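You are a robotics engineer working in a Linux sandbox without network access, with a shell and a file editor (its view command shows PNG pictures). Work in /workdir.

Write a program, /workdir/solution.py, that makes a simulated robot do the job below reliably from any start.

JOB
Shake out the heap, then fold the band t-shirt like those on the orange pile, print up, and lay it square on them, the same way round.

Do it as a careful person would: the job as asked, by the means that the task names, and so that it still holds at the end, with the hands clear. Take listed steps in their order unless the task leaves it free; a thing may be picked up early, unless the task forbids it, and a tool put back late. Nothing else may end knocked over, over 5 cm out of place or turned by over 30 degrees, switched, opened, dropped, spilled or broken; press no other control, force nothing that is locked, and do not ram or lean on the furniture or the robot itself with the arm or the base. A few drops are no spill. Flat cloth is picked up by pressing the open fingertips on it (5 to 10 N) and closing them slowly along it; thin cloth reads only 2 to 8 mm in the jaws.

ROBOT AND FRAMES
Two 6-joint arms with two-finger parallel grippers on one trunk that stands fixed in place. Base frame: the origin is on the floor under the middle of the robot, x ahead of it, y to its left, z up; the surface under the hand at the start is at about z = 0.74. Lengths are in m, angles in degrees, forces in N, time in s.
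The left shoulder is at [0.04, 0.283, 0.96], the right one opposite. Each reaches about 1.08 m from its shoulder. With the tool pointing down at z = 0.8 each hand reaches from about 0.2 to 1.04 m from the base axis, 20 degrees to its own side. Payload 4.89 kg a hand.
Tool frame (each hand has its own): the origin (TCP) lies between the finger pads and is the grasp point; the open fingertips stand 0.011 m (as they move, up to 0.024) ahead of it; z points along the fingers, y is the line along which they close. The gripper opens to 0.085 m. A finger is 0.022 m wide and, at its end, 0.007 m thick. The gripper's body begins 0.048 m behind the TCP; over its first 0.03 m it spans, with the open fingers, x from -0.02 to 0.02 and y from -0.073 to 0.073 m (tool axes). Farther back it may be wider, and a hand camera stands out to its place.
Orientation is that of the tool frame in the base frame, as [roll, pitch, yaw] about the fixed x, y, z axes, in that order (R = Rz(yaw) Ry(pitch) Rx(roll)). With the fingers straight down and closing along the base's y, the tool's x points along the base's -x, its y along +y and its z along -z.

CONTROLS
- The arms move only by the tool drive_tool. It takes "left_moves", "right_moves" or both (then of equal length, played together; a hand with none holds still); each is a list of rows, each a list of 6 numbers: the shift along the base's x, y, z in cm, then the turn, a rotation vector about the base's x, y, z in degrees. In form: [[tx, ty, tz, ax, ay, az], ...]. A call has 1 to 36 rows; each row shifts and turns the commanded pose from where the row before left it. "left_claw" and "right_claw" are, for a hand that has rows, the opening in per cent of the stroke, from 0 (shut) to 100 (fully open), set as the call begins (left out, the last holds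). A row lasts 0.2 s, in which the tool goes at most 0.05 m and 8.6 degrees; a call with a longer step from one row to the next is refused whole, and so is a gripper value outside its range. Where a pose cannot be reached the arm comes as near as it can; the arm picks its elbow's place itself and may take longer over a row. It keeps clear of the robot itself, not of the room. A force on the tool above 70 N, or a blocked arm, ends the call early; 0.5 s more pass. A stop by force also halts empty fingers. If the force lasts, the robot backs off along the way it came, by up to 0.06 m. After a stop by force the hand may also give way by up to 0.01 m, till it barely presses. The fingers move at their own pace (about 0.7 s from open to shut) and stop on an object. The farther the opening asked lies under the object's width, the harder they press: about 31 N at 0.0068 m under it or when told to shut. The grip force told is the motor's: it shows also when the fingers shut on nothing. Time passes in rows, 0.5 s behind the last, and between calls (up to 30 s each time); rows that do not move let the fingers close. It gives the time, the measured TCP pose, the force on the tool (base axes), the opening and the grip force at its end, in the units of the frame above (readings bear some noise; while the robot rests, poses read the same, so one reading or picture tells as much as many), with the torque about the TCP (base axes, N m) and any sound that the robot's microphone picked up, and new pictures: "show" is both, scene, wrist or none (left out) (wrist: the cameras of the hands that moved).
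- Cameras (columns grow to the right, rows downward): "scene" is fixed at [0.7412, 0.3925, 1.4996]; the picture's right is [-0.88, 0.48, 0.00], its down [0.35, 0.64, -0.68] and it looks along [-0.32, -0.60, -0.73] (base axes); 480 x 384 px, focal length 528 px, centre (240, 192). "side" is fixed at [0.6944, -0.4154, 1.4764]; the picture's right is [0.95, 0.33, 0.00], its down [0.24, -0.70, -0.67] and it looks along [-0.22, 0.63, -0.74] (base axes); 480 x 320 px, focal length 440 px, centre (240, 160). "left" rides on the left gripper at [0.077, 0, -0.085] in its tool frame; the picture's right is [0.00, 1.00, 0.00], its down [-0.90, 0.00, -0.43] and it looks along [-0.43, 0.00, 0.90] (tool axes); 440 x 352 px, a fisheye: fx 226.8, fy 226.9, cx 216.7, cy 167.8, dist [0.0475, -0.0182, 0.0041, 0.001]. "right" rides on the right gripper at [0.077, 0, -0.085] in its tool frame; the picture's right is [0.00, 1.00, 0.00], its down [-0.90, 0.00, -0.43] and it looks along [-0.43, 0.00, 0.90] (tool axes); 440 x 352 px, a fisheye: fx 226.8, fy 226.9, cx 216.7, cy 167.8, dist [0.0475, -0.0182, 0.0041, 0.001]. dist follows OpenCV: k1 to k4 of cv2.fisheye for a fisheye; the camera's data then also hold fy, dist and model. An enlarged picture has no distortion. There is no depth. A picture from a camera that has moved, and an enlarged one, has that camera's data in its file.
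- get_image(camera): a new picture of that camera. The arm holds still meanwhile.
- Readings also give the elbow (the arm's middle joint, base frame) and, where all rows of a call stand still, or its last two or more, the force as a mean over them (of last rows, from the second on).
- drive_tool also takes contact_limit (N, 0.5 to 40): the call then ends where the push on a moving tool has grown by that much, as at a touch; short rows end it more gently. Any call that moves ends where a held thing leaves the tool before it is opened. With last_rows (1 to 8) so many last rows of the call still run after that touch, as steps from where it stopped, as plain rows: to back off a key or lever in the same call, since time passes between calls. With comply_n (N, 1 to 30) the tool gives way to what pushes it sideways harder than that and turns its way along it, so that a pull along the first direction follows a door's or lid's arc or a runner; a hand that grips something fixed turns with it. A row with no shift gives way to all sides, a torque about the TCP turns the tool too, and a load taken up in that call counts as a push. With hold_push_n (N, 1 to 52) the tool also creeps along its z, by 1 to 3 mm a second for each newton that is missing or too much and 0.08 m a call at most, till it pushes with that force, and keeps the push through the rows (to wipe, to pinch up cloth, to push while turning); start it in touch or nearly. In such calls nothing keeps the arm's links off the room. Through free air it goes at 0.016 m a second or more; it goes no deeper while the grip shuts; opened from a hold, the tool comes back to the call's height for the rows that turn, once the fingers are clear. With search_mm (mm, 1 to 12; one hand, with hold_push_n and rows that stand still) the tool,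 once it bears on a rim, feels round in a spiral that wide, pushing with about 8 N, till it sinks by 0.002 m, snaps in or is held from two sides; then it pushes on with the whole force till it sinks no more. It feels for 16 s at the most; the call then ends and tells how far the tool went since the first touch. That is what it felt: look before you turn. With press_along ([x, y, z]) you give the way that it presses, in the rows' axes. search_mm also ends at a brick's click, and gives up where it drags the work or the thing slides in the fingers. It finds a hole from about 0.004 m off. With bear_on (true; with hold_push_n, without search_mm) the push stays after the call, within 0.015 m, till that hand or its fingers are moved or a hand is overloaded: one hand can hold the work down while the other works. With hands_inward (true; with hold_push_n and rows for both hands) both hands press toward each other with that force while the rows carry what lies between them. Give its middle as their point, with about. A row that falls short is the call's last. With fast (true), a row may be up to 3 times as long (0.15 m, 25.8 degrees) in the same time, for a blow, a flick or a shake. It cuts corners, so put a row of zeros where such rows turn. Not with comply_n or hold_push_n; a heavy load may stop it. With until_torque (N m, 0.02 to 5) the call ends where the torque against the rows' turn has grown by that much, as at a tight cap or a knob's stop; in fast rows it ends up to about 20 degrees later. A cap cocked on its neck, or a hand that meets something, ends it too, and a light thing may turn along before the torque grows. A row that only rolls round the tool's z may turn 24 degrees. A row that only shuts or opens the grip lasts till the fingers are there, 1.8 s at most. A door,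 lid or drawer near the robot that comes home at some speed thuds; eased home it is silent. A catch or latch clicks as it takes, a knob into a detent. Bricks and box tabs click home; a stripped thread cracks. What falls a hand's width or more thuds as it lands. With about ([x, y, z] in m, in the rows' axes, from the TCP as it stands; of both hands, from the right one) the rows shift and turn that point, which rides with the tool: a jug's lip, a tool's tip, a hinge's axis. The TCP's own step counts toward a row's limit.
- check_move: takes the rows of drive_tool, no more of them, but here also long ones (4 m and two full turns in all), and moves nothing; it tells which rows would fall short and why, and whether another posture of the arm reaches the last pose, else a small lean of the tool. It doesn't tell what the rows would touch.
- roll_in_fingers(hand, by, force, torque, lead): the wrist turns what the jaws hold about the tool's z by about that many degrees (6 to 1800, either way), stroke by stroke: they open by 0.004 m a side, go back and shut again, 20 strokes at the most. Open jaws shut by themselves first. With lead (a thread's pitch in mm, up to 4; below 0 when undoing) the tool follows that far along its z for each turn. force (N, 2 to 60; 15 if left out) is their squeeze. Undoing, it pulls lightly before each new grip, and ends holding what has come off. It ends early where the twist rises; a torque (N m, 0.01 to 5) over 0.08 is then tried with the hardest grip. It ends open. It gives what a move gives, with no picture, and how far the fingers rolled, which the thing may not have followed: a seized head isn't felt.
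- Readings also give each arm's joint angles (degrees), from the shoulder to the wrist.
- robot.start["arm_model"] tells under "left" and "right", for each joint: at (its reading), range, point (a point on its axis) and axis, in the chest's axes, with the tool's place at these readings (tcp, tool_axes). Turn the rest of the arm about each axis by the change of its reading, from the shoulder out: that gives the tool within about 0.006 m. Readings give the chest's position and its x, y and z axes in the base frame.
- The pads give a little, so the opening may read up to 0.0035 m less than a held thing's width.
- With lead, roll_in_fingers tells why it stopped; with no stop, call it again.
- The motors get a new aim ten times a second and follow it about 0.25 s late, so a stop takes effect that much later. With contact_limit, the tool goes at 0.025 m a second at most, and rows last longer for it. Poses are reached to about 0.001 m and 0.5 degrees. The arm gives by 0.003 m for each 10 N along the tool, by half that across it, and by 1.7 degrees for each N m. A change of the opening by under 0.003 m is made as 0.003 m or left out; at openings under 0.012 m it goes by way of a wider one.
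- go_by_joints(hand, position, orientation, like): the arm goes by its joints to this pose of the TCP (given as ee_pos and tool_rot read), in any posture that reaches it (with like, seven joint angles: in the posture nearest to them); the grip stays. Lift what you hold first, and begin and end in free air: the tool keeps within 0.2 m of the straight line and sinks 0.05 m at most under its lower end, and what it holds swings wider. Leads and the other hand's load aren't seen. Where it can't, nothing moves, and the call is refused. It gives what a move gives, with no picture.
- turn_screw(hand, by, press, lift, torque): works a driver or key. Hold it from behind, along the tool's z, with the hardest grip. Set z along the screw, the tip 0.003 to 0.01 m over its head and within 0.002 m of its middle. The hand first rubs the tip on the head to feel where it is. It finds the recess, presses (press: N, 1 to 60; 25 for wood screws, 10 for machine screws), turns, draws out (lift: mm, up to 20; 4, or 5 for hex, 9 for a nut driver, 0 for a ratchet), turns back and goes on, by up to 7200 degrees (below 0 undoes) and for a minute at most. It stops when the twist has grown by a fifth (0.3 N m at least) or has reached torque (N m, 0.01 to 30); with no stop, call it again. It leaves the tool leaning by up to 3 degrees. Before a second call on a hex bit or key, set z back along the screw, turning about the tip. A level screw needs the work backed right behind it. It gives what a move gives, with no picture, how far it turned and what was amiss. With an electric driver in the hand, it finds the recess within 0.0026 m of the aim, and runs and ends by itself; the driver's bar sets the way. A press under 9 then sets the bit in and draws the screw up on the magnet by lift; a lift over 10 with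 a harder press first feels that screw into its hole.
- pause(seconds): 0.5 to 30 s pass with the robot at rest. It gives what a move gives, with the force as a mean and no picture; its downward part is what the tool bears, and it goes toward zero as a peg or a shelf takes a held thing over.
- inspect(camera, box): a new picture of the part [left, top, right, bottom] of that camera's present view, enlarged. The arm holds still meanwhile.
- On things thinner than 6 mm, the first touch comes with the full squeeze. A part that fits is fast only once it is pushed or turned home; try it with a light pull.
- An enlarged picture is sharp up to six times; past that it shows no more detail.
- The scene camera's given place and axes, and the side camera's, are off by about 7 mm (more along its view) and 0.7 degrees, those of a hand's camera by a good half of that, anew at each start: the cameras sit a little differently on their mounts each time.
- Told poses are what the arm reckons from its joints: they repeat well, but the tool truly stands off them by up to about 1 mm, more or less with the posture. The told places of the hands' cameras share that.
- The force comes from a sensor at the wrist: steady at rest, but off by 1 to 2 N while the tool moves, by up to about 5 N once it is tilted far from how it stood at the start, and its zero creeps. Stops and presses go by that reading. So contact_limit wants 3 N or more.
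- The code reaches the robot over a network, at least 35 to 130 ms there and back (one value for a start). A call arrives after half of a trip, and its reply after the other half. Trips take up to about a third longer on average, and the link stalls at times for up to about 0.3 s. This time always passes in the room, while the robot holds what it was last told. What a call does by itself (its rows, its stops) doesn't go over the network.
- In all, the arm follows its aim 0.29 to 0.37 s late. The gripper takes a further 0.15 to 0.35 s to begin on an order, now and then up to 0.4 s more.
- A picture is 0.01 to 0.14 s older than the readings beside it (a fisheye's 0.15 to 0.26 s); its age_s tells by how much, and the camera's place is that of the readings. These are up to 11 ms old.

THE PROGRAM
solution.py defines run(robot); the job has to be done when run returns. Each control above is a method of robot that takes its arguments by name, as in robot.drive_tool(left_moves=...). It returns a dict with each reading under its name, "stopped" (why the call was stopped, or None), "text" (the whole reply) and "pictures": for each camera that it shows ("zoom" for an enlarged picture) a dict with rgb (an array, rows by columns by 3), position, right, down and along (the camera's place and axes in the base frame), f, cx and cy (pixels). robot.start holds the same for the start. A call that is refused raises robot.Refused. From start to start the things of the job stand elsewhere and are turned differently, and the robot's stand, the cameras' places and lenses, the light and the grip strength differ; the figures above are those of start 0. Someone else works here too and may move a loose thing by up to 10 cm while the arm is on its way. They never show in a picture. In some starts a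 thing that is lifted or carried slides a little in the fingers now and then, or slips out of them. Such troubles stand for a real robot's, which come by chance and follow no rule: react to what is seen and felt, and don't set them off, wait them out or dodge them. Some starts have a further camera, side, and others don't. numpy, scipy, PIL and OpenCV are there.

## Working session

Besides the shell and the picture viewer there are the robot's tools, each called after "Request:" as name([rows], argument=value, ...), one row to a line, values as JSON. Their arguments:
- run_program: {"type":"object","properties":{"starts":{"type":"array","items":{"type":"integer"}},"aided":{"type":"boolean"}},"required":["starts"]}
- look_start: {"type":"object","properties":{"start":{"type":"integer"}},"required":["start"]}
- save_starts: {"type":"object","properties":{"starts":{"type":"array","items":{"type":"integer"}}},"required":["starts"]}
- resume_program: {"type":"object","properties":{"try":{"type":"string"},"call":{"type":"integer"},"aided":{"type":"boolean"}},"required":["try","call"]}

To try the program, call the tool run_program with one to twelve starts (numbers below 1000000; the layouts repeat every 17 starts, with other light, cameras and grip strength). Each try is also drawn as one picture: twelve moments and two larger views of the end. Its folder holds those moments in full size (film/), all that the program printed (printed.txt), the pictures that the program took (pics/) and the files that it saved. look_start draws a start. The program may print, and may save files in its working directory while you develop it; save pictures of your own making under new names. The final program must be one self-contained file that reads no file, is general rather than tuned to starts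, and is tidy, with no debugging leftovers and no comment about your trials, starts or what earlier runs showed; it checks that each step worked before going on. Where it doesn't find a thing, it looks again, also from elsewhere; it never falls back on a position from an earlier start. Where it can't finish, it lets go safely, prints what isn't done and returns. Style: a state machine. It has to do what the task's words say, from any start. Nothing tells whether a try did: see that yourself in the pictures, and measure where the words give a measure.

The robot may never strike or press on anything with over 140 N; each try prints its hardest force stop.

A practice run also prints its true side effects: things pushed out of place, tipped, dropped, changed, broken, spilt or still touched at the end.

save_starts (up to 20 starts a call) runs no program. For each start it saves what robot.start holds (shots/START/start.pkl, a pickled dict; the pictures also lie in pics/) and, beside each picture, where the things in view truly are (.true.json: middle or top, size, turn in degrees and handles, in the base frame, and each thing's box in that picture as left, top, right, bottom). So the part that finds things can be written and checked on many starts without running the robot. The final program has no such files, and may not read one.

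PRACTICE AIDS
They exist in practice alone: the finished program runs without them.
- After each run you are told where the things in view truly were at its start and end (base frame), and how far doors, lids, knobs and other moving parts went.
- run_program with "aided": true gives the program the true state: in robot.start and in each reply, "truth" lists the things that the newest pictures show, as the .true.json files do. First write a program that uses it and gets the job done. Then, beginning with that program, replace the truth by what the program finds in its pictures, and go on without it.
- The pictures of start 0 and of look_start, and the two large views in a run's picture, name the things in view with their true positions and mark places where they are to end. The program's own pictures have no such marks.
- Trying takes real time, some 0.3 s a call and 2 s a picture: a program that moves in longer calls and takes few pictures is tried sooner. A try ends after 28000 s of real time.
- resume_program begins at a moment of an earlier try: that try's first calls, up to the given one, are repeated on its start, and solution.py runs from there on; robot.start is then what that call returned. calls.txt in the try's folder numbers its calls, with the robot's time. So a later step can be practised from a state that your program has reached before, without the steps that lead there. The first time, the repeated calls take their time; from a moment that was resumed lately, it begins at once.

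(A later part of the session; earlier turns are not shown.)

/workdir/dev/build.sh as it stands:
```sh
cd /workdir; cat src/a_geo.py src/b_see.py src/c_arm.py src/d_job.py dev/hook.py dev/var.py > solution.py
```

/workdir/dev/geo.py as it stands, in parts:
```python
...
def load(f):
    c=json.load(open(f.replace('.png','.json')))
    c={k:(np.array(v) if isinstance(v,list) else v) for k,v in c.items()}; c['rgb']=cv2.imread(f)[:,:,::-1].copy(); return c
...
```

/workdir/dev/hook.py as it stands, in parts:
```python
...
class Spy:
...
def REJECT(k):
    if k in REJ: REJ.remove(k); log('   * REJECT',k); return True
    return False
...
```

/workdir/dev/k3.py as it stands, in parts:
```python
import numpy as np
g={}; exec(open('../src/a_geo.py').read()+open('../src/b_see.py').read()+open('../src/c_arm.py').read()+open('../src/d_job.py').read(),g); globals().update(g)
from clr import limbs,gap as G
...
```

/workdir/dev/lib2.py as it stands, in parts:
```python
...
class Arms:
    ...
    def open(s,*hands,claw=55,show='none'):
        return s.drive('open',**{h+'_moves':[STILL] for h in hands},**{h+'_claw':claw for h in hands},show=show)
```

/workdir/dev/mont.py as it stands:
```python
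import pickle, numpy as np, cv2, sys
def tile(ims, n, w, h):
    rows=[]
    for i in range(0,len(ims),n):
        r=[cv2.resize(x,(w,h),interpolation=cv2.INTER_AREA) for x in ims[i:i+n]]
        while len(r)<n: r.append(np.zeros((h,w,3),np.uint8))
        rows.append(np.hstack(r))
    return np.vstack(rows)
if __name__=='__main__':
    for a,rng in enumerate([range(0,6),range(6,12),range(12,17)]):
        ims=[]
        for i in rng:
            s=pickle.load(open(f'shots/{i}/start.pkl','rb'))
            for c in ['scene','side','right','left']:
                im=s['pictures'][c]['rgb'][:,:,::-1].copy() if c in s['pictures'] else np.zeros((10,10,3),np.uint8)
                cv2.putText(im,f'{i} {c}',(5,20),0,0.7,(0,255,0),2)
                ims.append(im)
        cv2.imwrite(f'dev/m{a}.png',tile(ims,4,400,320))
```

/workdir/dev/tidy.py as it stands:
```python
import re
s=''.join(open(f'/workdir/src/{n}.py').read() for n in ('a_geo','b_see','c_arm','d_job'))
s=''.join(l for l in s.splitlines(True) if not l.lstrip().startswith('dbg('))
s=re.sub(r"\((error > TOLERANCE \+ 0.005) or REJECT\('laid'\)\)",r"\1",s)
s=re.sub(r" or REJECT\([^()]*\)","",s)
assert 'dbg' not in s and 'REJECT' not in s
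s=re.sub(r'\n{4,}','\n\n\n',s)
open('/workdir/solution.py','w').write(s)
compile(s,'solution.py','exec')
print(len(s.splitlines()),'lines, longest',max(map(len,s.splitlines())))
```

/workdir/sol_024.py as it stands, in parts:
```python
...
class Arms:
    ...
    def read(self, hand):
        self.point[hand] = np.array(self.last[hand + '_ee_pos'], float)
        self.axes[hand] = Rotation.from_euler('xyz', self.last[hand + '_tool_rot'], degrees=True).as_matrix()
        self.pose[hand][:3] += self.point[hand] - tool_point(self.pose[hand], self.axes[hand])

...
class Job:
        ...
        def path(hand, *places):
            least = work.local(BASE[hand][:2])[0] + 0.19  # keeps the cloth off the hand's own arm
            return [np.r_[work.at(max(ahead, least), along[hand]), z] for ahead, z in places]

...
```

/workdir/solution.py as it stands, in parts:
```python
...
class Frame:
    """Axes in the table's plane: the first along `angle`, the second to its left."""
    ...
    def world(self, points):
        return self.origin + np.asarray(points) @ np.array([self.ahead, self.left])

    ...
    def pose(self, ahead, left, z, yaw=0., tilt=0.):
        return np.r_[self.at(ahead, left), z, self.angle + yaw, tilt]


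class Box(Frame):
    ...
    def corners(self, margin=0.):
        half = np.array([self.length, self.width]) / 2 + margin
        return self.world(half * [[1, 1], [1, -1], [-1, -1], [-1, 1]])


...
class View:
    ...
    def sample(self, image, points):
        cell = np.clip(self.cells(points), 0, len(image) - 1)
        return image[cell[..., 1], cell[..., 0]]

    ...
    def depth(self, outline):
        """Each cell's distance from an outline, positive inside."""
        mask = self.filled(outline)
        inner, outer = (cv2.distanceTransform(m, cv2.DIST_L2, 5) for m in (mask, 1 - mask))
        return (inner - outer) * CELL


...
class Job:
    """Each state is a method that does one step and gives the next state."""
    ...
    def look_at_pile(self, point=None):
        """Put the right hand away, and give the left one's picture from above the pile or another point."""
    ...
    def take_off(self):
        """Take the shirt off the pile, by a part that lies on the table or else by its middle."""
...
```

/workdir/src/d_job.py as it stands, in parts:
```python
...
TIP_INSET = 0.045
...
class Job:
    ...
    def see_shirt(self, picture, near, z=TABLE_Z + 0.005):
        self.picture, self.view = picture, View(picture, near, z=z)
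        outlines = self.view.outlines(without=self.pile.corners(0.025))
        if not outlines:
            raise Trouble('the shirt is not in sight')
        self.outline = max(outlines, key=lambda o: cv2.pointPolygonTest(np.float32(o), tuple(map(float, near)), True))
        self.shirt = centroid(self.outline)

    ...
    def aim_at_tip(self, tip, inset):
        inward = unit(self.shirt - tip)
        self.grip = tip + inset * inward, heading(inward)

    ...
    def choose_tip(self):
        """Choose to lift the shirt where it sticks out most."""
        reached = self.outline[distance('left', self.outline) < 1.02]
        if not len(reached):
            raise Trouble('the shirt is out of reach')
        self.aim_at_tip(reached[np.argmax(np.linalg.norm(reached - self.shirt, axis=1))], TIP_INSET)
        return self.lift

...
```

```bash
cd /workdir; python - <<'E'
import sys,glob
sys.path.insert(0,'dev')
from geo import *
S={}; exec(open('sol_024.py').read(),S)
for k in (209,215):
    fs=sorted(glob.glob(f'runs/024_start{k}/pics/*_left.png')); print([f[-12:-9] for f in fs])
    ax=lambda c:c['position'][:2]+c['along'][:2]*(0.775-c['position'][2])/c['along'][2]
    for f in fs[-4:]:
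        a=load(f); p=S['find_pile'](S['View'](a,ax(a),0.5,0.79),ax(a)); print(f,p and (p.origin,p.angle))
E
tail -22 runs/024_start209/calls.txt | tr '\n' ';'
```

```text
['000', '001', '002', '005', '012', '024', '025', '037', '038', '046', '049', '058', '061', '073', '076', '086', '087', '098']
runs/024_start209/pics/076_left.png None
runs/024_start209/pics/086_left.png (array([0.65274957, 0.29292261]), -87.39743781089783)
runs/024_start209/pics/087_left.png (array([0.65375824, 0.29367041]), -87.3974380493164)
runs/024_start209/pics/098_left.png (array([0.48284521, 0.36767319]), -5.3558197021484375)
['000', '001', '002', '005', '012', '023', '024', '036', '037', '044', '047', '056', '059', '065', '077', '080', '090', '091', '103', '109']
runs/024_start215/pics/090_left.png (array([0.64648297, 0.34558795]), -73.88658142089844)
runs/024_start215/pics/091_left.png (array([0.64739343, 0.34626227]), -74.2192440032959)
runs/024_start215/pics/103_left.png (array([0.5533114 , 0.47248468]), -8.130104064941406)
runs/024_start215/pics/109_left.png (array([0.56891455, 0.55972144]), -8.471153259277344)
51 141.2 s drive_tool;52 144.6 s drive_tool;53 146.7 s drive_tool;54 148.7 s drive_tool;55 150.2 s drive_tool;56 155.9 s drive_tool;57 160.4 s drive_tool;58 162.6 s drive_tool;59 164.0 s drive_tool;60 165.4 s drive_tool;61 167.9 s drive_tool;62 170.6 s drive_tool;63 171.9 s drive_tool;64 175.1 s drive_tool;65 178.0 s drive_tool;66 181.9 s drive_tool;67 183.2 s drive_tool;68 188.5 s drive_tool;69 191.3 s drive_tool;70 194.2 s drive_tool;71 196.1 s drive_tool;72 198.4 s drive_tool;
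```

```bash
cd /workdir; sh dev/build.sh; cat >> solution.py <<'E'

def run(robot):
    globals()['DEV']['robot']=r=Spy(robot)
    job=Job(r)
    job.work=Frame((0.6,-0.1),0.); job.park=job.arms.pose['right'].copy(); job.covered=True
    job.pile=Frame((0.483,0.368),-5.3)
    job.take_off()
    job.look_at_pile((0.6,0.15))
    print('taken off')
E
```

```text
(no output)
```

Request:
resume_program(try="024_start209", call=72)

```text
start 209: the program crashed; ended at 200 s after 1 calls; force stops 0; side effects: none; picture: runs/025_start209/film.png
truly, at the start (base frame, m): band t-shirt middle [0.719, -0.175, 0.784], its own corners (two of the hem, then the upper outer ends) [[0.701, -0.082, 0.744], [0.739, -0.183, 0.742], [0.583, -0.107, 0.752], [0.771, -0.1, 0.741]], the middle of its top edge [0.698, -0.288, 0.744], 12% lying open; folded band t-shirt middle [0.49, 0.363, 0.769], turned -98.0 degrees; folded band t-shirt middle [0.506, 0.363, 0.749], turned -101.0 degrees
truly, at the end (base frame, m): band t-shirt middle [0.465, 0.383, 0.792], its own corners (two of the hem, then the upper outer ends) [[0.621, 0.355, 0.786], [0.607, 0.277, 0.788], [0.514, 0.399, 0.793], [0.47, 0.354, 0.789]], the middle of its top edge [0.634, 0.365, 0.79], 26% lying open
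Traceback (most recent call last):
  File "solution.py", line 1301, in run
    job.take_off()
    ~~~~~~~~~~~~^^
  File "solution.py", line 1189, in take_off
    self.see_shirt(picture, self.pile.origin)
    ~~~~~~~~~~~~~~^^^^^^^^^^^^^^^^^^^^^^^^^^^
  File "solution.py", line 638, in see_shirt
    outlines = self.view.outlines(without=self.pile.corners(0.025))
                                          ^^^^^^^^^^^^^^^^^
AttributeError: 'Frame' object has no attribute 'corners'
```

```bash
cd /workdir; sed -i 's/    job.pile=Frame((0.483,0.368),-5.3)/    f=Frame((0.483,0.368),-5.3); job.pile=Box(f.world([(a*0.176,b*0.14) for a in (1,-1) for b in (1,-1)]),f.ahead)/' solution.py; python - <<'E'
import numpy as np, os
os.chdir('/tmp')
S={}; exec(open('/workdir/solution.py').read(),S)
f=S['Frame']((0.483,0.368),-5.3); b=S['Box'](f.world([(a*0.176,b*0.14) for a in (1,-1) for b in (1,-1)]),f.ahead); print(b.origin,b.angle,b.corners(0.025))
E
```

```text
[0.48299994 0.36799997] -5.3000030517578125 [[0.69838177 0.51372805]
 [0.66789945 0.18513889]
 [0.26761811 0.22227189]
 [0.29810042 0.55086105]]
```

Request:
resume_program(try="024_start209", call=72)

```text
start 209: the program ran to its end; ended at 220 s after 9 calls; force stops 0; side effects: none; picture: runs/026_start209/film.png
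truly, at the start (base frame, m): band t-shirt middle [0.719, -0.175, 0.784], its own corners (two of the hem, then the upper outer ends) [[0.701, -0.082, 0.744], [0.739, -0.183, 0.742], [0.583, -0.107, 0.752], [0.771, -0.1, 0.741]], the middle of its top edge [0.698, -0.288, 0.744], 12% lying open; folded band t-shirt middle [0.49, 0.363, 0.769], turned -98.0 degrees; folded band t-shirt middle [0.506, 0.363, 0.749], turned -101.0 degrees
truly, at the end (base frame, m): band t-shirt middle [0.76, -0.107, 0.783], its own corners (two of the hem, then the upper outer ends) [[0.818, -0.127, 0.828], [0.894, -0.228, 0.77], [0.78, -0.187, 0.778], [0.773, -0.107, 0.805]], the middle of its top edge [0.835, -0.114, 0.834], 14% lying open
taken off
```

```bash
cd /workdir; cut -c1-330 runs/026_start209/log.txt; python dev/tidy.py; diff solution.py sol_024.py
```

```text
[1] take_off/look_at_pile n3 clk 199.7 (+1.3) real 5 | l [0.4654, 0.3679, 1.2232] F[0.0, 0.1, -0.2] op 0.0848 ff 0.1 
[2] take_off/feel n4 clk 201.4 (+1.7) real 3 | l [0.5832, 0.3592, 0.8626] F[-0.2, 0.8, -0.1] op 0.0467 ff 0.0 
[3] take_off/feel n10 clk 204.7 (+3.3) real 41 STOP stopped in row 7 (left hand): the force on the tool changed by as much as was asked; the commanded pose now lies on the  | l [0.5832, 0.3591, 0.8084] F[-0.4, 0.1, 3.4] op 0.0473 ff 0.5 J[-8.0, 22.2, 0.0, 118.3, 140.5, 90.2, -14.5] 
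[4] take_off/pinch n1 clk 205.6 (+0.9) real 16 | l [0.5827, 0.359, 0.8739] F[-0.5, 0.1, -0.5] op 0.0467 ff 0.0 
   * changed 0.0
[5] take_off/pinch n4 clk 207.1 (+1.5) real 13 | l [0.5824, 0.3588, 0.8079] F[-1.1, 0.4, 6.1] op 0.0473 ff 0.3 
[6] take_off/pinch/claws n1 clk 211.2 (+4.1) real 100 | l [0.5825, 0.3593, 0.8094] F[-0.4, 3.0, 7.6] op 0.0035 ff 26.9 
[7] take_off/put_down n19 clk 216.6 (+5.4) real 96 | l [0.7695, -0.1207, 0.8631] F[-0.1, 0.1, -0.2] op 0.0035 ff 26.6 
[8] take_off/put_down/release/claws n1 clk 218.1 (+1.5) real 26 | l [0.7695, -0.1208, 0.8632] F[-0.1, 0.1, 0.0] op 0.0465 ff 0.0 
[9] look_at_pile n7 clk 220.3 (+2.2) real 48 | l [0.5813, 0.1495, 1.2231] F[-0.3, 0.3, 0.1] op 0.0853 ff 0.0 
1212 lines, longest 128
513,518d512
<     def feel(self, hand, pose):
<         """Come down gently toward a pose. Gives the pose for a pinch of what the fingers meet on the way."""
<         self.move(0.55, claw=PINCH_CLAW, **{hand: [pose + 0.1 * RAISE]})
<         self.move(0.05, contact_limit=6, **{hand: [pose]})
<         return pose + max(0., self.pose[hand][2] - 0.003 - pose[2]) * RAISE
< 
1172c1166
<             point = self.view.grid.reshape(-1, 2)[np.argmax(self.view.depth(self.outline))]
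---
>             point, z = self.view.grid.reshape(-1, 2)[np.argmax(self.view.depth(self.outline))], TABLE_Z
1174,1175c1168,1169
<             self.view, point = self.pile_view(picture), self.pile.at(0.1, 0)
<         pose = self.arms.feel('left', pinch_pose('left', point, heading(point - BASE['left'][:2])))
---
>             self.view, point, z = self.pile_view(picture), self.pile.at(0.1, 0), PILE_Z
>         pose = pinch_pose('left', point, heading(point - BASE['left'][:2]), z=z)
```

View /workdir/runs/026_start209/film.png

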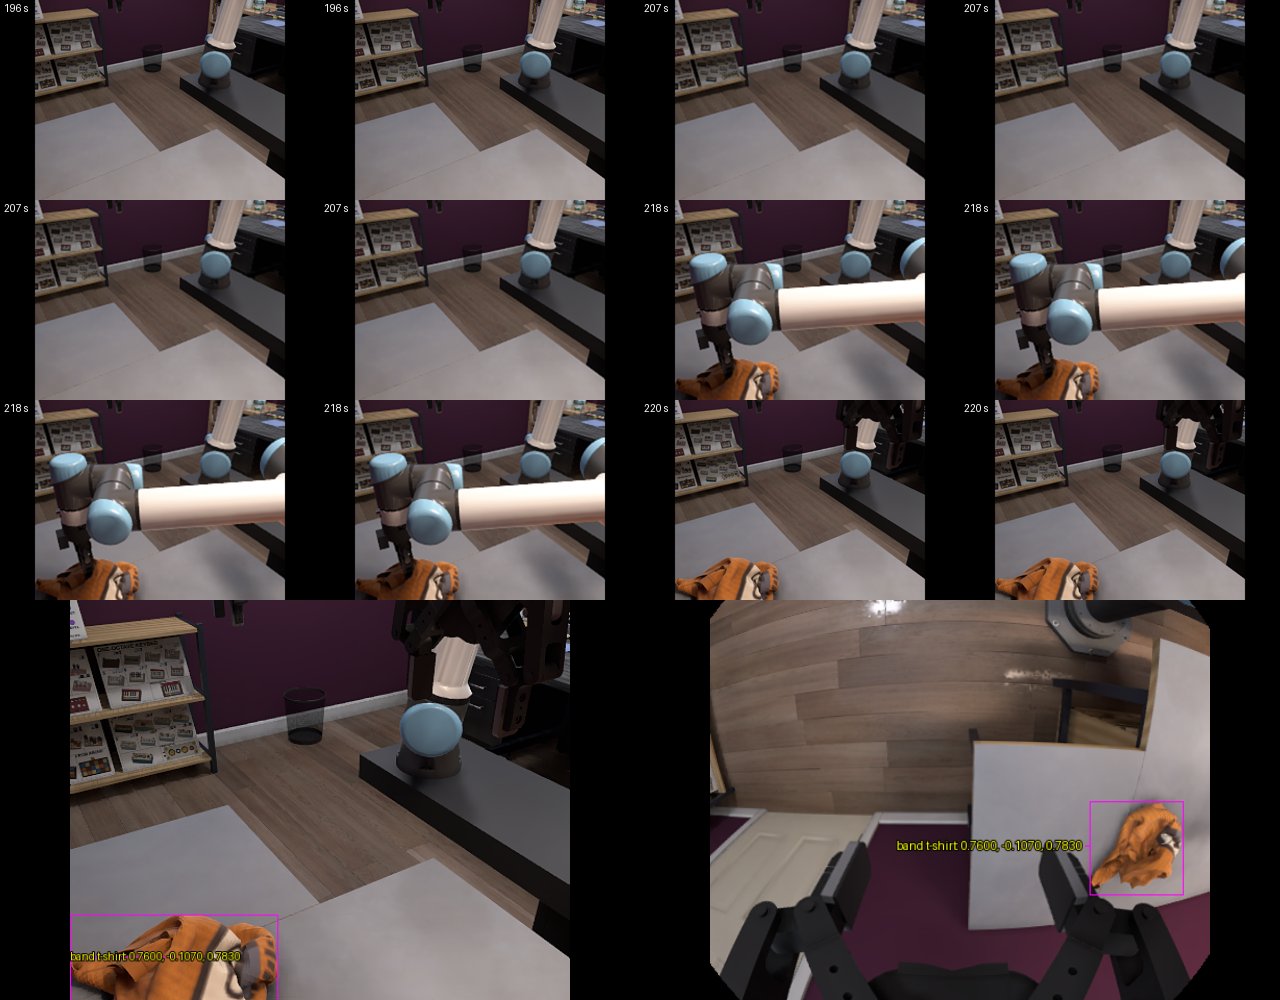

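```bash
cd /workdir; cp solution.py sol_027.py; cp -r src src_027; grep -c "dbg\|REJECT\|truth" solution.py
```

```text
0
```

Request:
run_program(starts=[216,217,218,219,220,221,222,223,224,225], aided=false)

```text
start 216: the program ran to its end; ended at 539 s after 204 calls; force stops 0; side effects: none; picture: runs/027_start216/film.png
truly, at the start (base frame, m): band t-shirt middle [0.727, 0.117, 0.784], its own corners (two of the hem, then the upper outer ends) [[0.735, 0.211, 0.744], [0.744, 0.103, 0.742], [0.614, 0.219, 0.752], [0.798, 0.174, 0.741]], the middle of its top edge [0.676, 0.014, 0.744], 12% lying open; folded band t-shirt middle [0.457, 0.669, 0.769], turned -94.0 degrees; folded band t-shirt middle [0.473, 0.668, 0.749], turned -96.0 degrees
truly, at the end (base frame, m): band t-shirt middle [0.441, 0.67, 0.792], its own corners (two of the hem, then the upper outer ends) [[0.568, 0.687, 0.785], [0.556, 0.638, 0.796], [0.481, 0.676, 0.784], [0.483, 0.612, 0.793]], the middle of its top edge [0.624, 0.639, 0.781], 27% lying open
take_tail: the cloth is not in the fingers
Done: the shirt lies folded on the pile.

start 217: the program ran to its end; ended at 221 s after 82 calls; force stops 0; side effects: none; picture: runs/027_start217/film.png
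truly, at the start (base frame, m): band t-shirt middle [0.681, 0.043, 0.784], its own corners (two of the hem, then the upper outer ends) [[0.677, 0.137, 0.744], [0.7, 0.032, 0.742], [0.556, 0.129, 0.752], [0.744, 0.109, 0.741]], the middle of its top edge [0.644, -0.066, 0.744], 12% lying open
truly, at the end (base frame, m): band t-shirt middle [0.467, 0.726, 0.791], its own corners (two of the hem, then the upper outer ends) [[0.608, 0.762, 0.785], [0.612, 0.628, 0.795], [0.512, 0.727, 0.784], [0.485, 0.691, 0.789]], the middle of its top edge [0.647, 0.709, 0.781], 29% lying open
Done: the shirt lies folded on the pile.

start 218: the program ran to its end; ended at 202 s after 72 calls; force stops 0; side effects: none; picture: runs/027_start218/film.png
truly, at the start (base frame, m): band t-shirt middle [0.68, -0.201, 0.784], its own corners (two of the hem, then the upper outer ends) [[0.644, -0.114, 0.744], [0.702, -0.206, 0.742], [0.533, -0.163, 0.752], [0.717, -0.118, 0.741]], the middle of its top edge [0.683, -0.316, 0.744], 12% lying open; folded band t-shirt middle [0.528, 0.401, 0.769], turned -73.0 degrees; folded band t-shirt middle [0.539, 0.409, 0.749], turned -75.0 degrees
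truly, at the end (base frame, m): band t-shirt middle [0.502, 0.415, 0.791], its own corners (two of the hem, then the upper outer ends) [[0.616, 0.462, 0.787], [0.652, 0.383, 0.789], [0.543, 0.457, 0.784], [0.54, 0.39, 0.794]], the middle of its top edge [0.674, 0.494, 0.781], 30% lying open
Done: the shirt lies folded on the pile.

start 219: the program ran to its end; ended at 712 s after 275 calls; force stops 0; side effects: none; picture: runs/027_start219/film.png
truly, at the start (base frame, m): band t-shirt middle [0.693, -0.076, 0.784], its own corners (two of the hem, then the upper outer ends) [[0.648, 0.007, 0.744], [0.715, -0.078, 0.742], [0.543, -0.055, 0.752], [0.721, 0.011, 0.741]], the middle of its top edge [0.709, -0.19, 0.744], 12% lying open
truly, at the end (base frame, m): band t-shirt middle [0.448, 0.573, 0.791], its own corners (two of the hem, then the upper outer ends) [[0.569, 0.67, 0.787], [0.592, 0.574, 0.787], [0.484, 0.616, 0.791], [0.489, 0.555, 0.792]], the middle of its top edge [0.613, 0.651, 0.781], 28% lying open
check: the shirt does not lie square on the pile
Done: the shirt lies folded on the pile.

start 220: the program ran to its end; ended at 670 s after 271 calls; force stops 0; side effects: none; picture: runs/027_start220/film.png
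truly, at the start (base frame, m): band t-shirt middle [0.825, -0.162, 0.784], its own corners (two of the hem, then the upper outer ends) [[0.836, -0.068, 0.744], [0.841, -0.177, 0.742], [0.716, -0.057, 0.752], [0.898, -0.108, 0.741]], the middle of its top edge [0.771, -0.264, 0.744], 12% lying open; folded band t-shirt middle [0.674, 0.418, 0.769], turned -78.0 degrees; folded band t-shirt middle [0.687, 0.432, 0.749], turned -81.0 degrees
truly, at the end (base frame, m): band t-shirt middle [0.907, 0.013, 0.751], its own corners (two of the hem, then the upper outer ends) [[0.796, 0.095, 0.749], [0.909, 0.361, 0.742], [0.68, 0.116, 0.741], [1.058, -0.34, 0.748]], the middle of its top edge [0.83, -0.204, 0.742], 48% lying open
fold_length: a move ended early
Not done: the shirt is not folded and laid on the pile.

start 221: the program ran to its end; ended at 210 s after 82 calls; force stops 0; side effects: none; picture: runs/027_start221/film.png
truly, at the start (base frame, m): band t-shirt middle [0.707, -0.049, 0.784], its own corners (two of the hem, then the upper outer ends) [[0.708, 0.045, 0.744], [0.725, -0.061, 0.742], [0.587, 0.043, 0.752], [0.773, 0.013, 0.741]], the middle of its top edge [0.665, -0.156, 0.744], 12% lying open
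truly, at the end (base frame, m): band t-shirt middle [0.463, 0.609, 0.793], its own corners (two of the hem, then the upper outer ends) [[0.604, 0.601, 0.787], [0.572, 0.471, 0.792], [0.503, 0.599, 0.784], [0.465, 0.589, 0.799]], the middle of its top edge [0.643, 0.566, 0.781], 29% lying open
Done: the shirt lies folded on the pile.

start 222: the program ran to its end; ended at 810 s after 321 calls; force stops 0; side effects: none; picture: runs/027_start222/film.png
truly, at the start (base frame, m): band t-shirt middle [0.528, -0.536, 0.784], its own corners (two of the hem, then the upper outer ends) [[0.612, -0.494, 0.744], [0.525, -0.557, 0.742], [0.555, -0.386, 0.752], [0.614, -0.566, 0.741]], the middle of its top edge [0.413, -0.547, 0.744], 12% lying open
truly, at the end (base frame, m): band t-shirt middle [0.845, 0.162, 0.792], its own corners (two of the hem, then the upper outer ends) [[0.951, 0.077, 0.786], [0.903, 0.0, 0.792], [0.888, 0.139, 0.788], [0.839, 0.127, 0.789]], the middle of its top edge [0.957, 0.032, 0.787], 27% lying open
check: the shirt does not lie square on the pile
lift: the cloth is not in the fingers
take_tail: the cloth is not in the fingers
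Done: the shirt lies folded on the pile.

start 223: the program ran to its end; ended at 197 s after 72 calls; force stops 0; side effects: none; picture: runs/027_start223/film.png
truly, at the start (base frame, m): band t-shirt middle [0.713, -0.058, 0.784], its own corners (two of the hem, then the upper outer ends) [[0.668, 0.024, 0.744], [0.735, -0.06, 0.742], [0.563, -0.037, 0.752], [0.74, 0.029, 0.741]], the middle of its top edge [0.729, -0.172, 0.744], 12% lying open
truly, at the end (base frame, m): band t-shirt middle [0.478, 0.522, 0.792], its own corners (two of the hem, then the upper outer ends) [[0.601, 0.515, 0.786], [0.608, 0.441, 0.789], [0.541, 0.538, 0.784], [0.492, 0.496, 0.789]], the middle of its top edge [0.664, 0.511, 0.781], 28% lying open
Done: the shirt lies folded on the pile.

start 224: the program ran to its end; ended at 223 s after 88 calls; force stops 0; side effects: none; picture: runs/027_start224/film.png
truly, at the start (base frame, m): band t-shirt middle [0.765, -0.018, 0.784], its own corners (two of the hem, then the upper outer ends) [[0.722, 0.066, 0.744], [0.787, -0.021, 0.742], [0.616, 0.009, 0.752], [0.795, 0.068, 0.741]], the middle of its top edge [0.777, -0.132, 0.744], 12% lying open; folded band t-shirt middle [0.548, 0.495, 0.769], turned -77.0 degrees
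truly, at the end (base frame, m): band t-shirt middle [0.532, 0.492, 0.79], its own corners (two of the hem, then the upper outer ends) [[0.626, 0.571, 0.788], [0.632, 0.492, 0.787], [0.575, 0.527, 0.784], [0.606, 0.485, 0.793]], the middle of its top edge [0.728, 0.519, 0.781], 31% lying open
Done: the shirt lies folded on the pile.

start 225: the program ran to its end; ended at 544 s after 261 calls; force stops 0; side effects: none; picture: runs/027_start225/film.png
truly, at the start (base frame, m): band t-shirt middle [0.692, -0.107, 0.784], its own corners (two of the hem, then the upper outer ends) [[0.708, -0.014, 0.744], [0.708, -0.122, 0.742], [0.587, 0.003, 0.752], [0.767, -0.055, 0.741]], the middle of its top edge [0.634, -0.206, 0.744], 12% lying open; folded band t-shirt middle [0.452, 0.536, 0.769], turned -80.0 degrees
truly, at the end (base frame, m): band t-shirt middle [0.679, 0.011, 0.749], its own corners (two of the hem, then the upper outer ends) [[0.734, -0.373, 0.754], [0.747, 0.022, 0.776], [0.341, 0.138, 0.749], [0.639, 0.118, 0.748]], the middle of its top edge [0.686, 0.283, 0.742], 51% lying open
lift: the cloth could not be pinched up
lift: the cloth could not be pinched up
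lift: the cloth could not be pinched up
lift: the cloth could not be pinched up
lift: the cloth could not be pinched up
lift: the cloth could not be pinched up
lift: the cloth could not be pinched up
lift: the cloth could not be pinched up
lift: the cloth could not be pinched up
lift: the cloth could not be pinched up
lift: the cloth could not be pinched up
lift: the cloth could not be pinched up
lift: the cloth could not be pinched up
Not done: the shirt is not folded and laid on the pile.
```

```bash
cd /workdir; cmp solution.py sol_027.py && echo same; timeout 60 python dev/fin.py /tmp/a.png 027 216 217 218 219 221 222 223 224; python - <<'E'
from PIL import Image, ImageDraw
import glob
a=sorted(glob.glob('runs/027_start225/pics/*.png')); b=sorted(glob.glob('runs/027_start220/pics/*.png'))
print([f.split('/')[-1][:-4] for f in a[-8:]],[f.split('/')[-1][:-4] for f in b[-8:]])
fs=a[-3:]+b[-3:]
W=Image.new('RGB',(1320,704))
for i,f in enumerate(fs):
    im=Image.open(f).convert('RGB'); ImageDraw.Draw(im).text((60,4),f[14:17]+' '+f.split('/')[-1],fill=(255,255,0)); W.paste(im,((i%3)*440,(i//3)*352))
W.save('/tmp/b.png')
E
```

```text
same
216 size 0.354 x 0.272 (pile 0.350 x 0.279) fill 0.94 moved [ 0.003 -0.003] turn 0.4 label [-0.029 -0.012] 0.6
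217 size 0.339 x 0.291 (pile 0.349 x 0.277) fill 0.93 moved [0.012 0.003] turn 1.8 label [-0.031  0.008] -1.1
218 size 0.356 x 0.292 (pile 0.343 x 0.274) fill 0.90 moved [0.003 0.015] turn 3.3 label [-0.023  0.011] 2.6
219 size 0.341 x 0.290 (pile 0.348 x 0.275) fill 0.90 moved [-0.016  0.001] turn 6.1 label [-0.036  0.018] 8.1
221 size 0.351 x 0.293 (pile 0.348 x 0.278) fill 0.91 moved [-0.003  0.01 ] turn 3.4 label [-0.029  0.02 ] 3.5
222 size 0.343 x 0.287 (pile 0.346 x 0.277) fill 0.92 moved [-0.032 -0.006] turn 6.0 label [-0.037  0.004] 4.0
223 size 0.345 x 0.284 (pile 0.344 x 0.274) fill 0.91 moved [ 0.024 -0.005] turn -4.2 label [-0.036  0.007] 6.4
224 size 0.365 x 0.292 (pile 0.348 x 0.277) fill 0.93 moved [ 0.006 -0.002] turn 1.6 label [-0.014 -0.011] -1.3
['254_right', '256_left', '270_left', '270_right', '272_left', '286_left', '286_right', '288_left'] ['284_right', '285_right', '292_left', '296_left', '302_left', '302_right', '303_right', '310_left']
```

View /tmp/a.png

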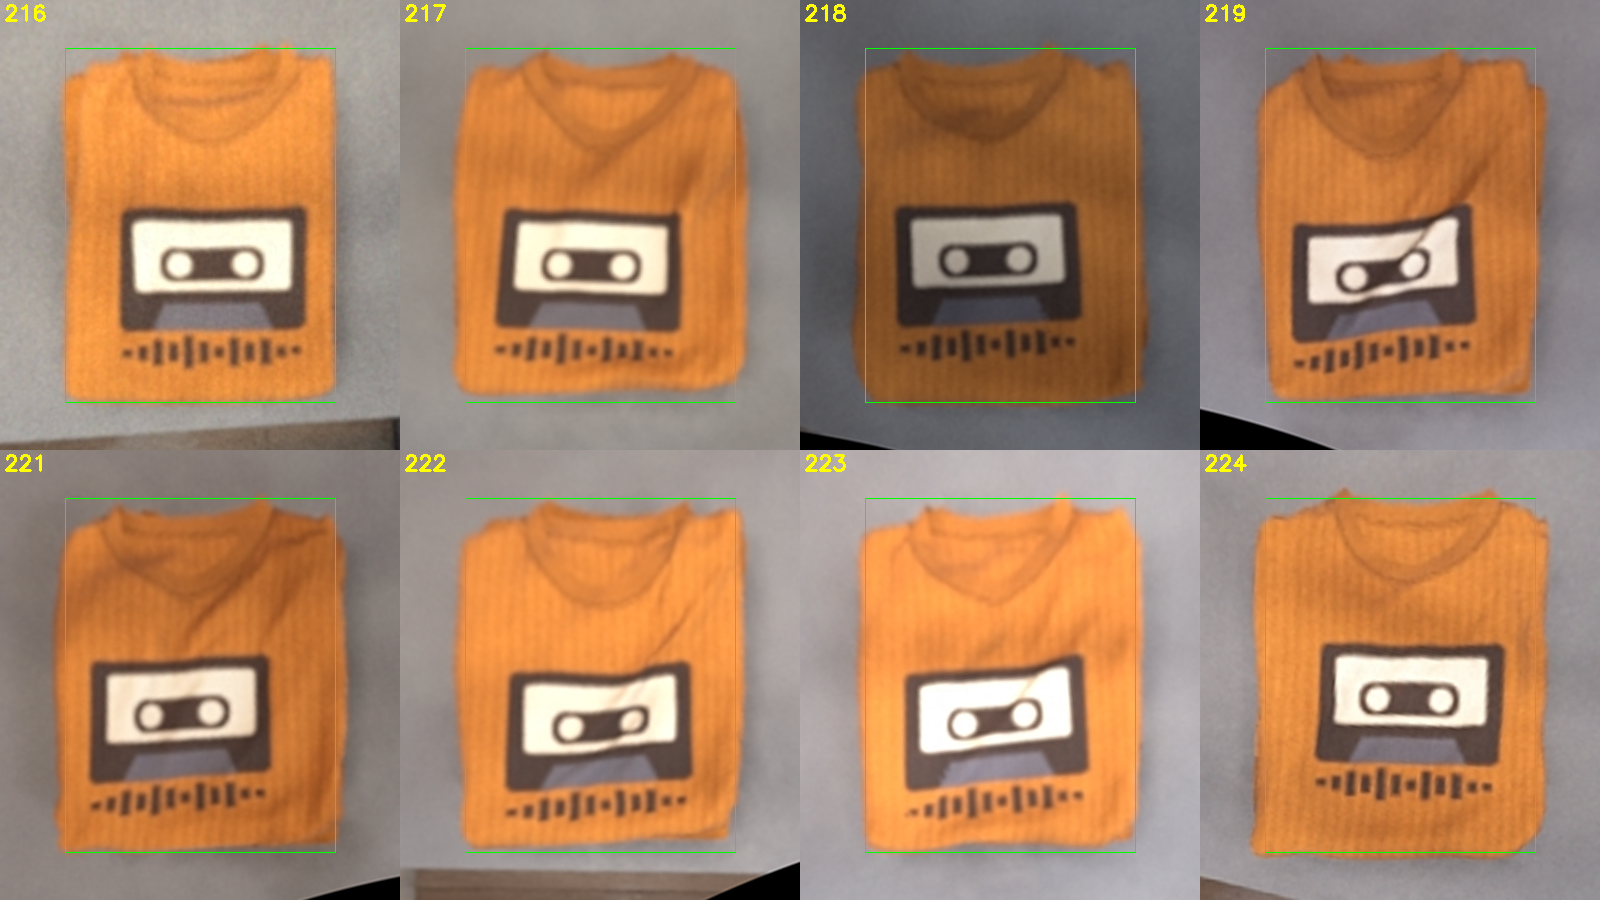

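View /tmp/b.png

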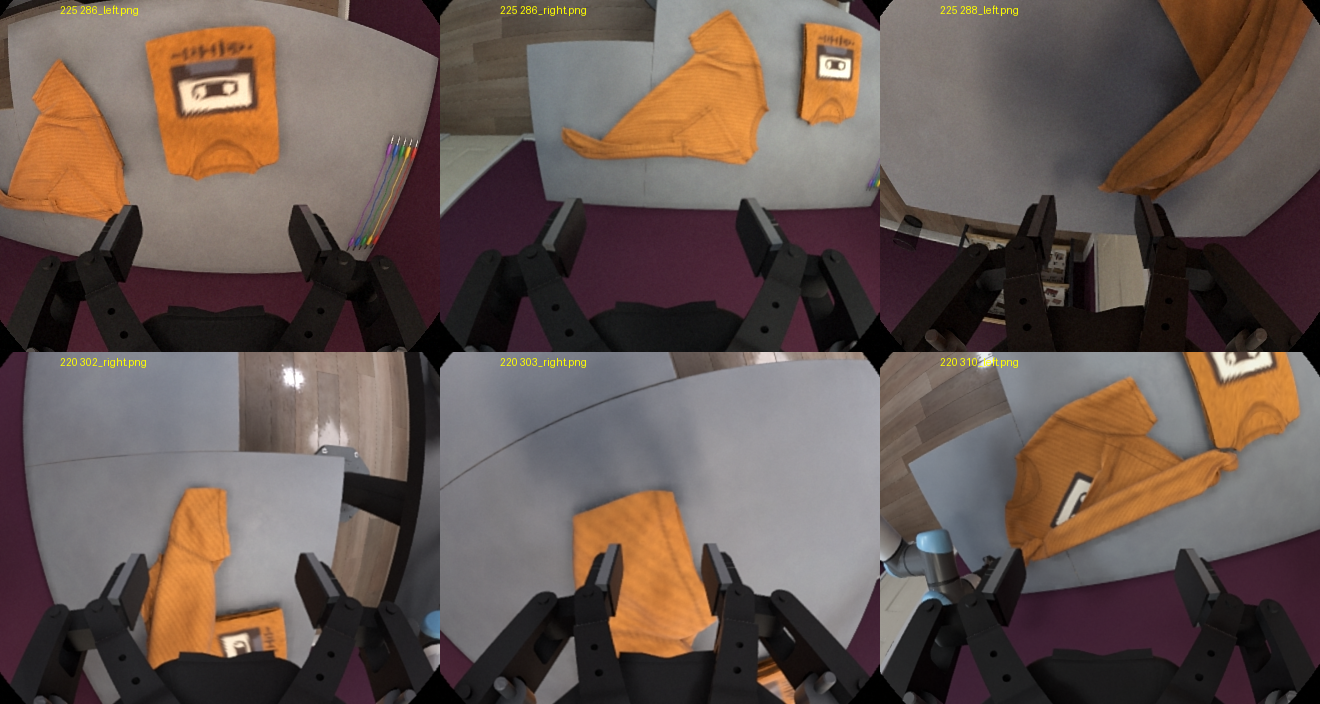

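```bash
cd /workdir; python - <<'E'
p='src/d_job.py'; s=open(p).read()
s=s.replace('''"""Choose to lift the shirt where it sticks out most."""''','''"""Choose to lift the shirt where it sticks out most or, if steps keep failing, far from the last grip."""''')
old="        self.aim_at_tip(reached[np.argmax(np.linalg.norm(reached - self.shirt, axis=1))], TIP_INSET)\n"
assert s.count(old)==1
s=s.replace(old,"        shunned = self.grip[0] if self.grip and self.setbacks > 1 else self.shirt\n        self.aim_at_tip(reached[np.argmax(np.linalg.norm(reached - shunned, axis=1))], TIP_INSET)\n")
open(p,'w').write(s)
E
python dev/tidy.py; diff solution.py sol_027.py; grep -n "self.grip\b" solution.py; timeout 60 python - <<'E'
import sys; sys.path.insert(0,'dev')
from geo import *
import numpy as np, cv2
ax=lambda c:c['position'][:2]+c['along'][:2]*(0.775-c['position'][2])/c['along'][2]
for name in ('sol_027.py','solution.py'):
    S={}; exec(open(name).read(),S)
    for n in ('270','286'):
        L=load(f'runs/027_start225/pics/{n}_left.png'); R=load(f'runs/027_start225/pics/{n}_right.png')
        j=S['Job'].__new__(S['Job']); j.pile=S['find_pile'](S['View'](L,(0.45,0.53),0.4,0.775),np.array((0.45,0.53))); j.grip=None
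        j.see_shirt(R,np.array((0.68,0.)))
        for k in (2,0,1,2):
            j.setbacks=k; j.choose_tip(); p,yaw=j.grip; az=S['heading'](p-S['BASE']['left'][:2])
            pose=S['pinch_pose']('left',p,az+S['wrap'](2*(yaw-az))/2)
            print(name,n,'setbacks',k,p.round(3),'inside %.3f'%j.view.sample(j.view.depth(j.outline),p),pose[3:].round())
E
grep -c "dbg\|REJECT\|truth" solution.py
```

```text
1213 lines, longest 128
860c860
<         """Choose to lift the shirt where it sticks out most or, if steps keep failing, far from the last grip."""
---
>         """Choose to lift the shirt where it sticks out most."""
864,865c864
<         shunned = self.grip[0] if self.grip and self.setbacks > 1 else self.shirt
<         self.aim_at_tip(reached[np.argmax(np.linalg.norm(reached - shunned, axis=1))], TIP_INSET)
---
>         self.aim_at_tip(reached[np.argmax(np.linalg.norm(reached - self.shirt, axis=1))], TIP_INSET)
622:        self.picture = self.view = self.outline = self.shirt = self.grip = None
660:        self.grip = tip + inset * inward, heading(inward)
664:        self.grip = neck.at(reach - 0.016, across), wrap(neck.angle + math.copysign(170, across))
864:        shunned = self.grip[0] if self.grip and self.setbacks > 1 else self.shirt
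885:        point, yaw = self.grip
960:        arms.pinch({'left': pinch_pose('left', *self.grip)}, self.view, self.shirt)
sol_027.py 270 setbacks 2 [ 0.709 -0.314] inside -0.020 [-78.  20.]
sol_027.py 270 setbacks 0 [ 0.709 -0.314] inside -0.020 [-78.  20.]
sol_027.py 270 setbacks 1 [ 0.709 -0.314] inside -0.020 [-78.  20.]
sol_027.py 270 setbacks 2 [ 0.709 -0.314] inside -0.020 [-78.  20.]
sol_027.py 286 setbacks 2 [ 0.709 -0.314] inside -0.020 [-78.  20.]
sol_027.py 286 setbacks 0 [ 0.709 -0.314] inside -0.020 [-78.  20.]
sol_027.py 286 setbacks 1 [ 0.709 -0.314] inside -0.020 [-78.  20.]
sol_027.py 286 setbacks 2 [ 0.709 -0.314] inside -0.020 [-78.  20.]
solution.py 270 setbacks 2 [ 0.709 -0.314] inside -0.020 [-78.  20.]
solution.py 270 setbacks 0 [ 0.709 -0.314] inside -0.020 [-78.  20.]
solution.py 270 setbacks 1 [ 0.709 -0.314] inside -0.020 [-78.  20.]
solution.py 270 setbacks 2 [0.606 0.254] inside 0.039 [-83.   0.]
solution.py 286 setbacks 2 [ 0.709 -0.314] inside -0.020 [-78.  20.]
solution.py 286 setbacks 0 [ 0.709 -0.314] inside -0.020 [-78.  20.]
solution.py 286 setbacks 1 [ 0.709 -0.314] inside -0.020 [-78.  20.]
solution.py 286 setbacks 2 [0.607 0.254] inside 0.039 [-83.   0.]
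0
```

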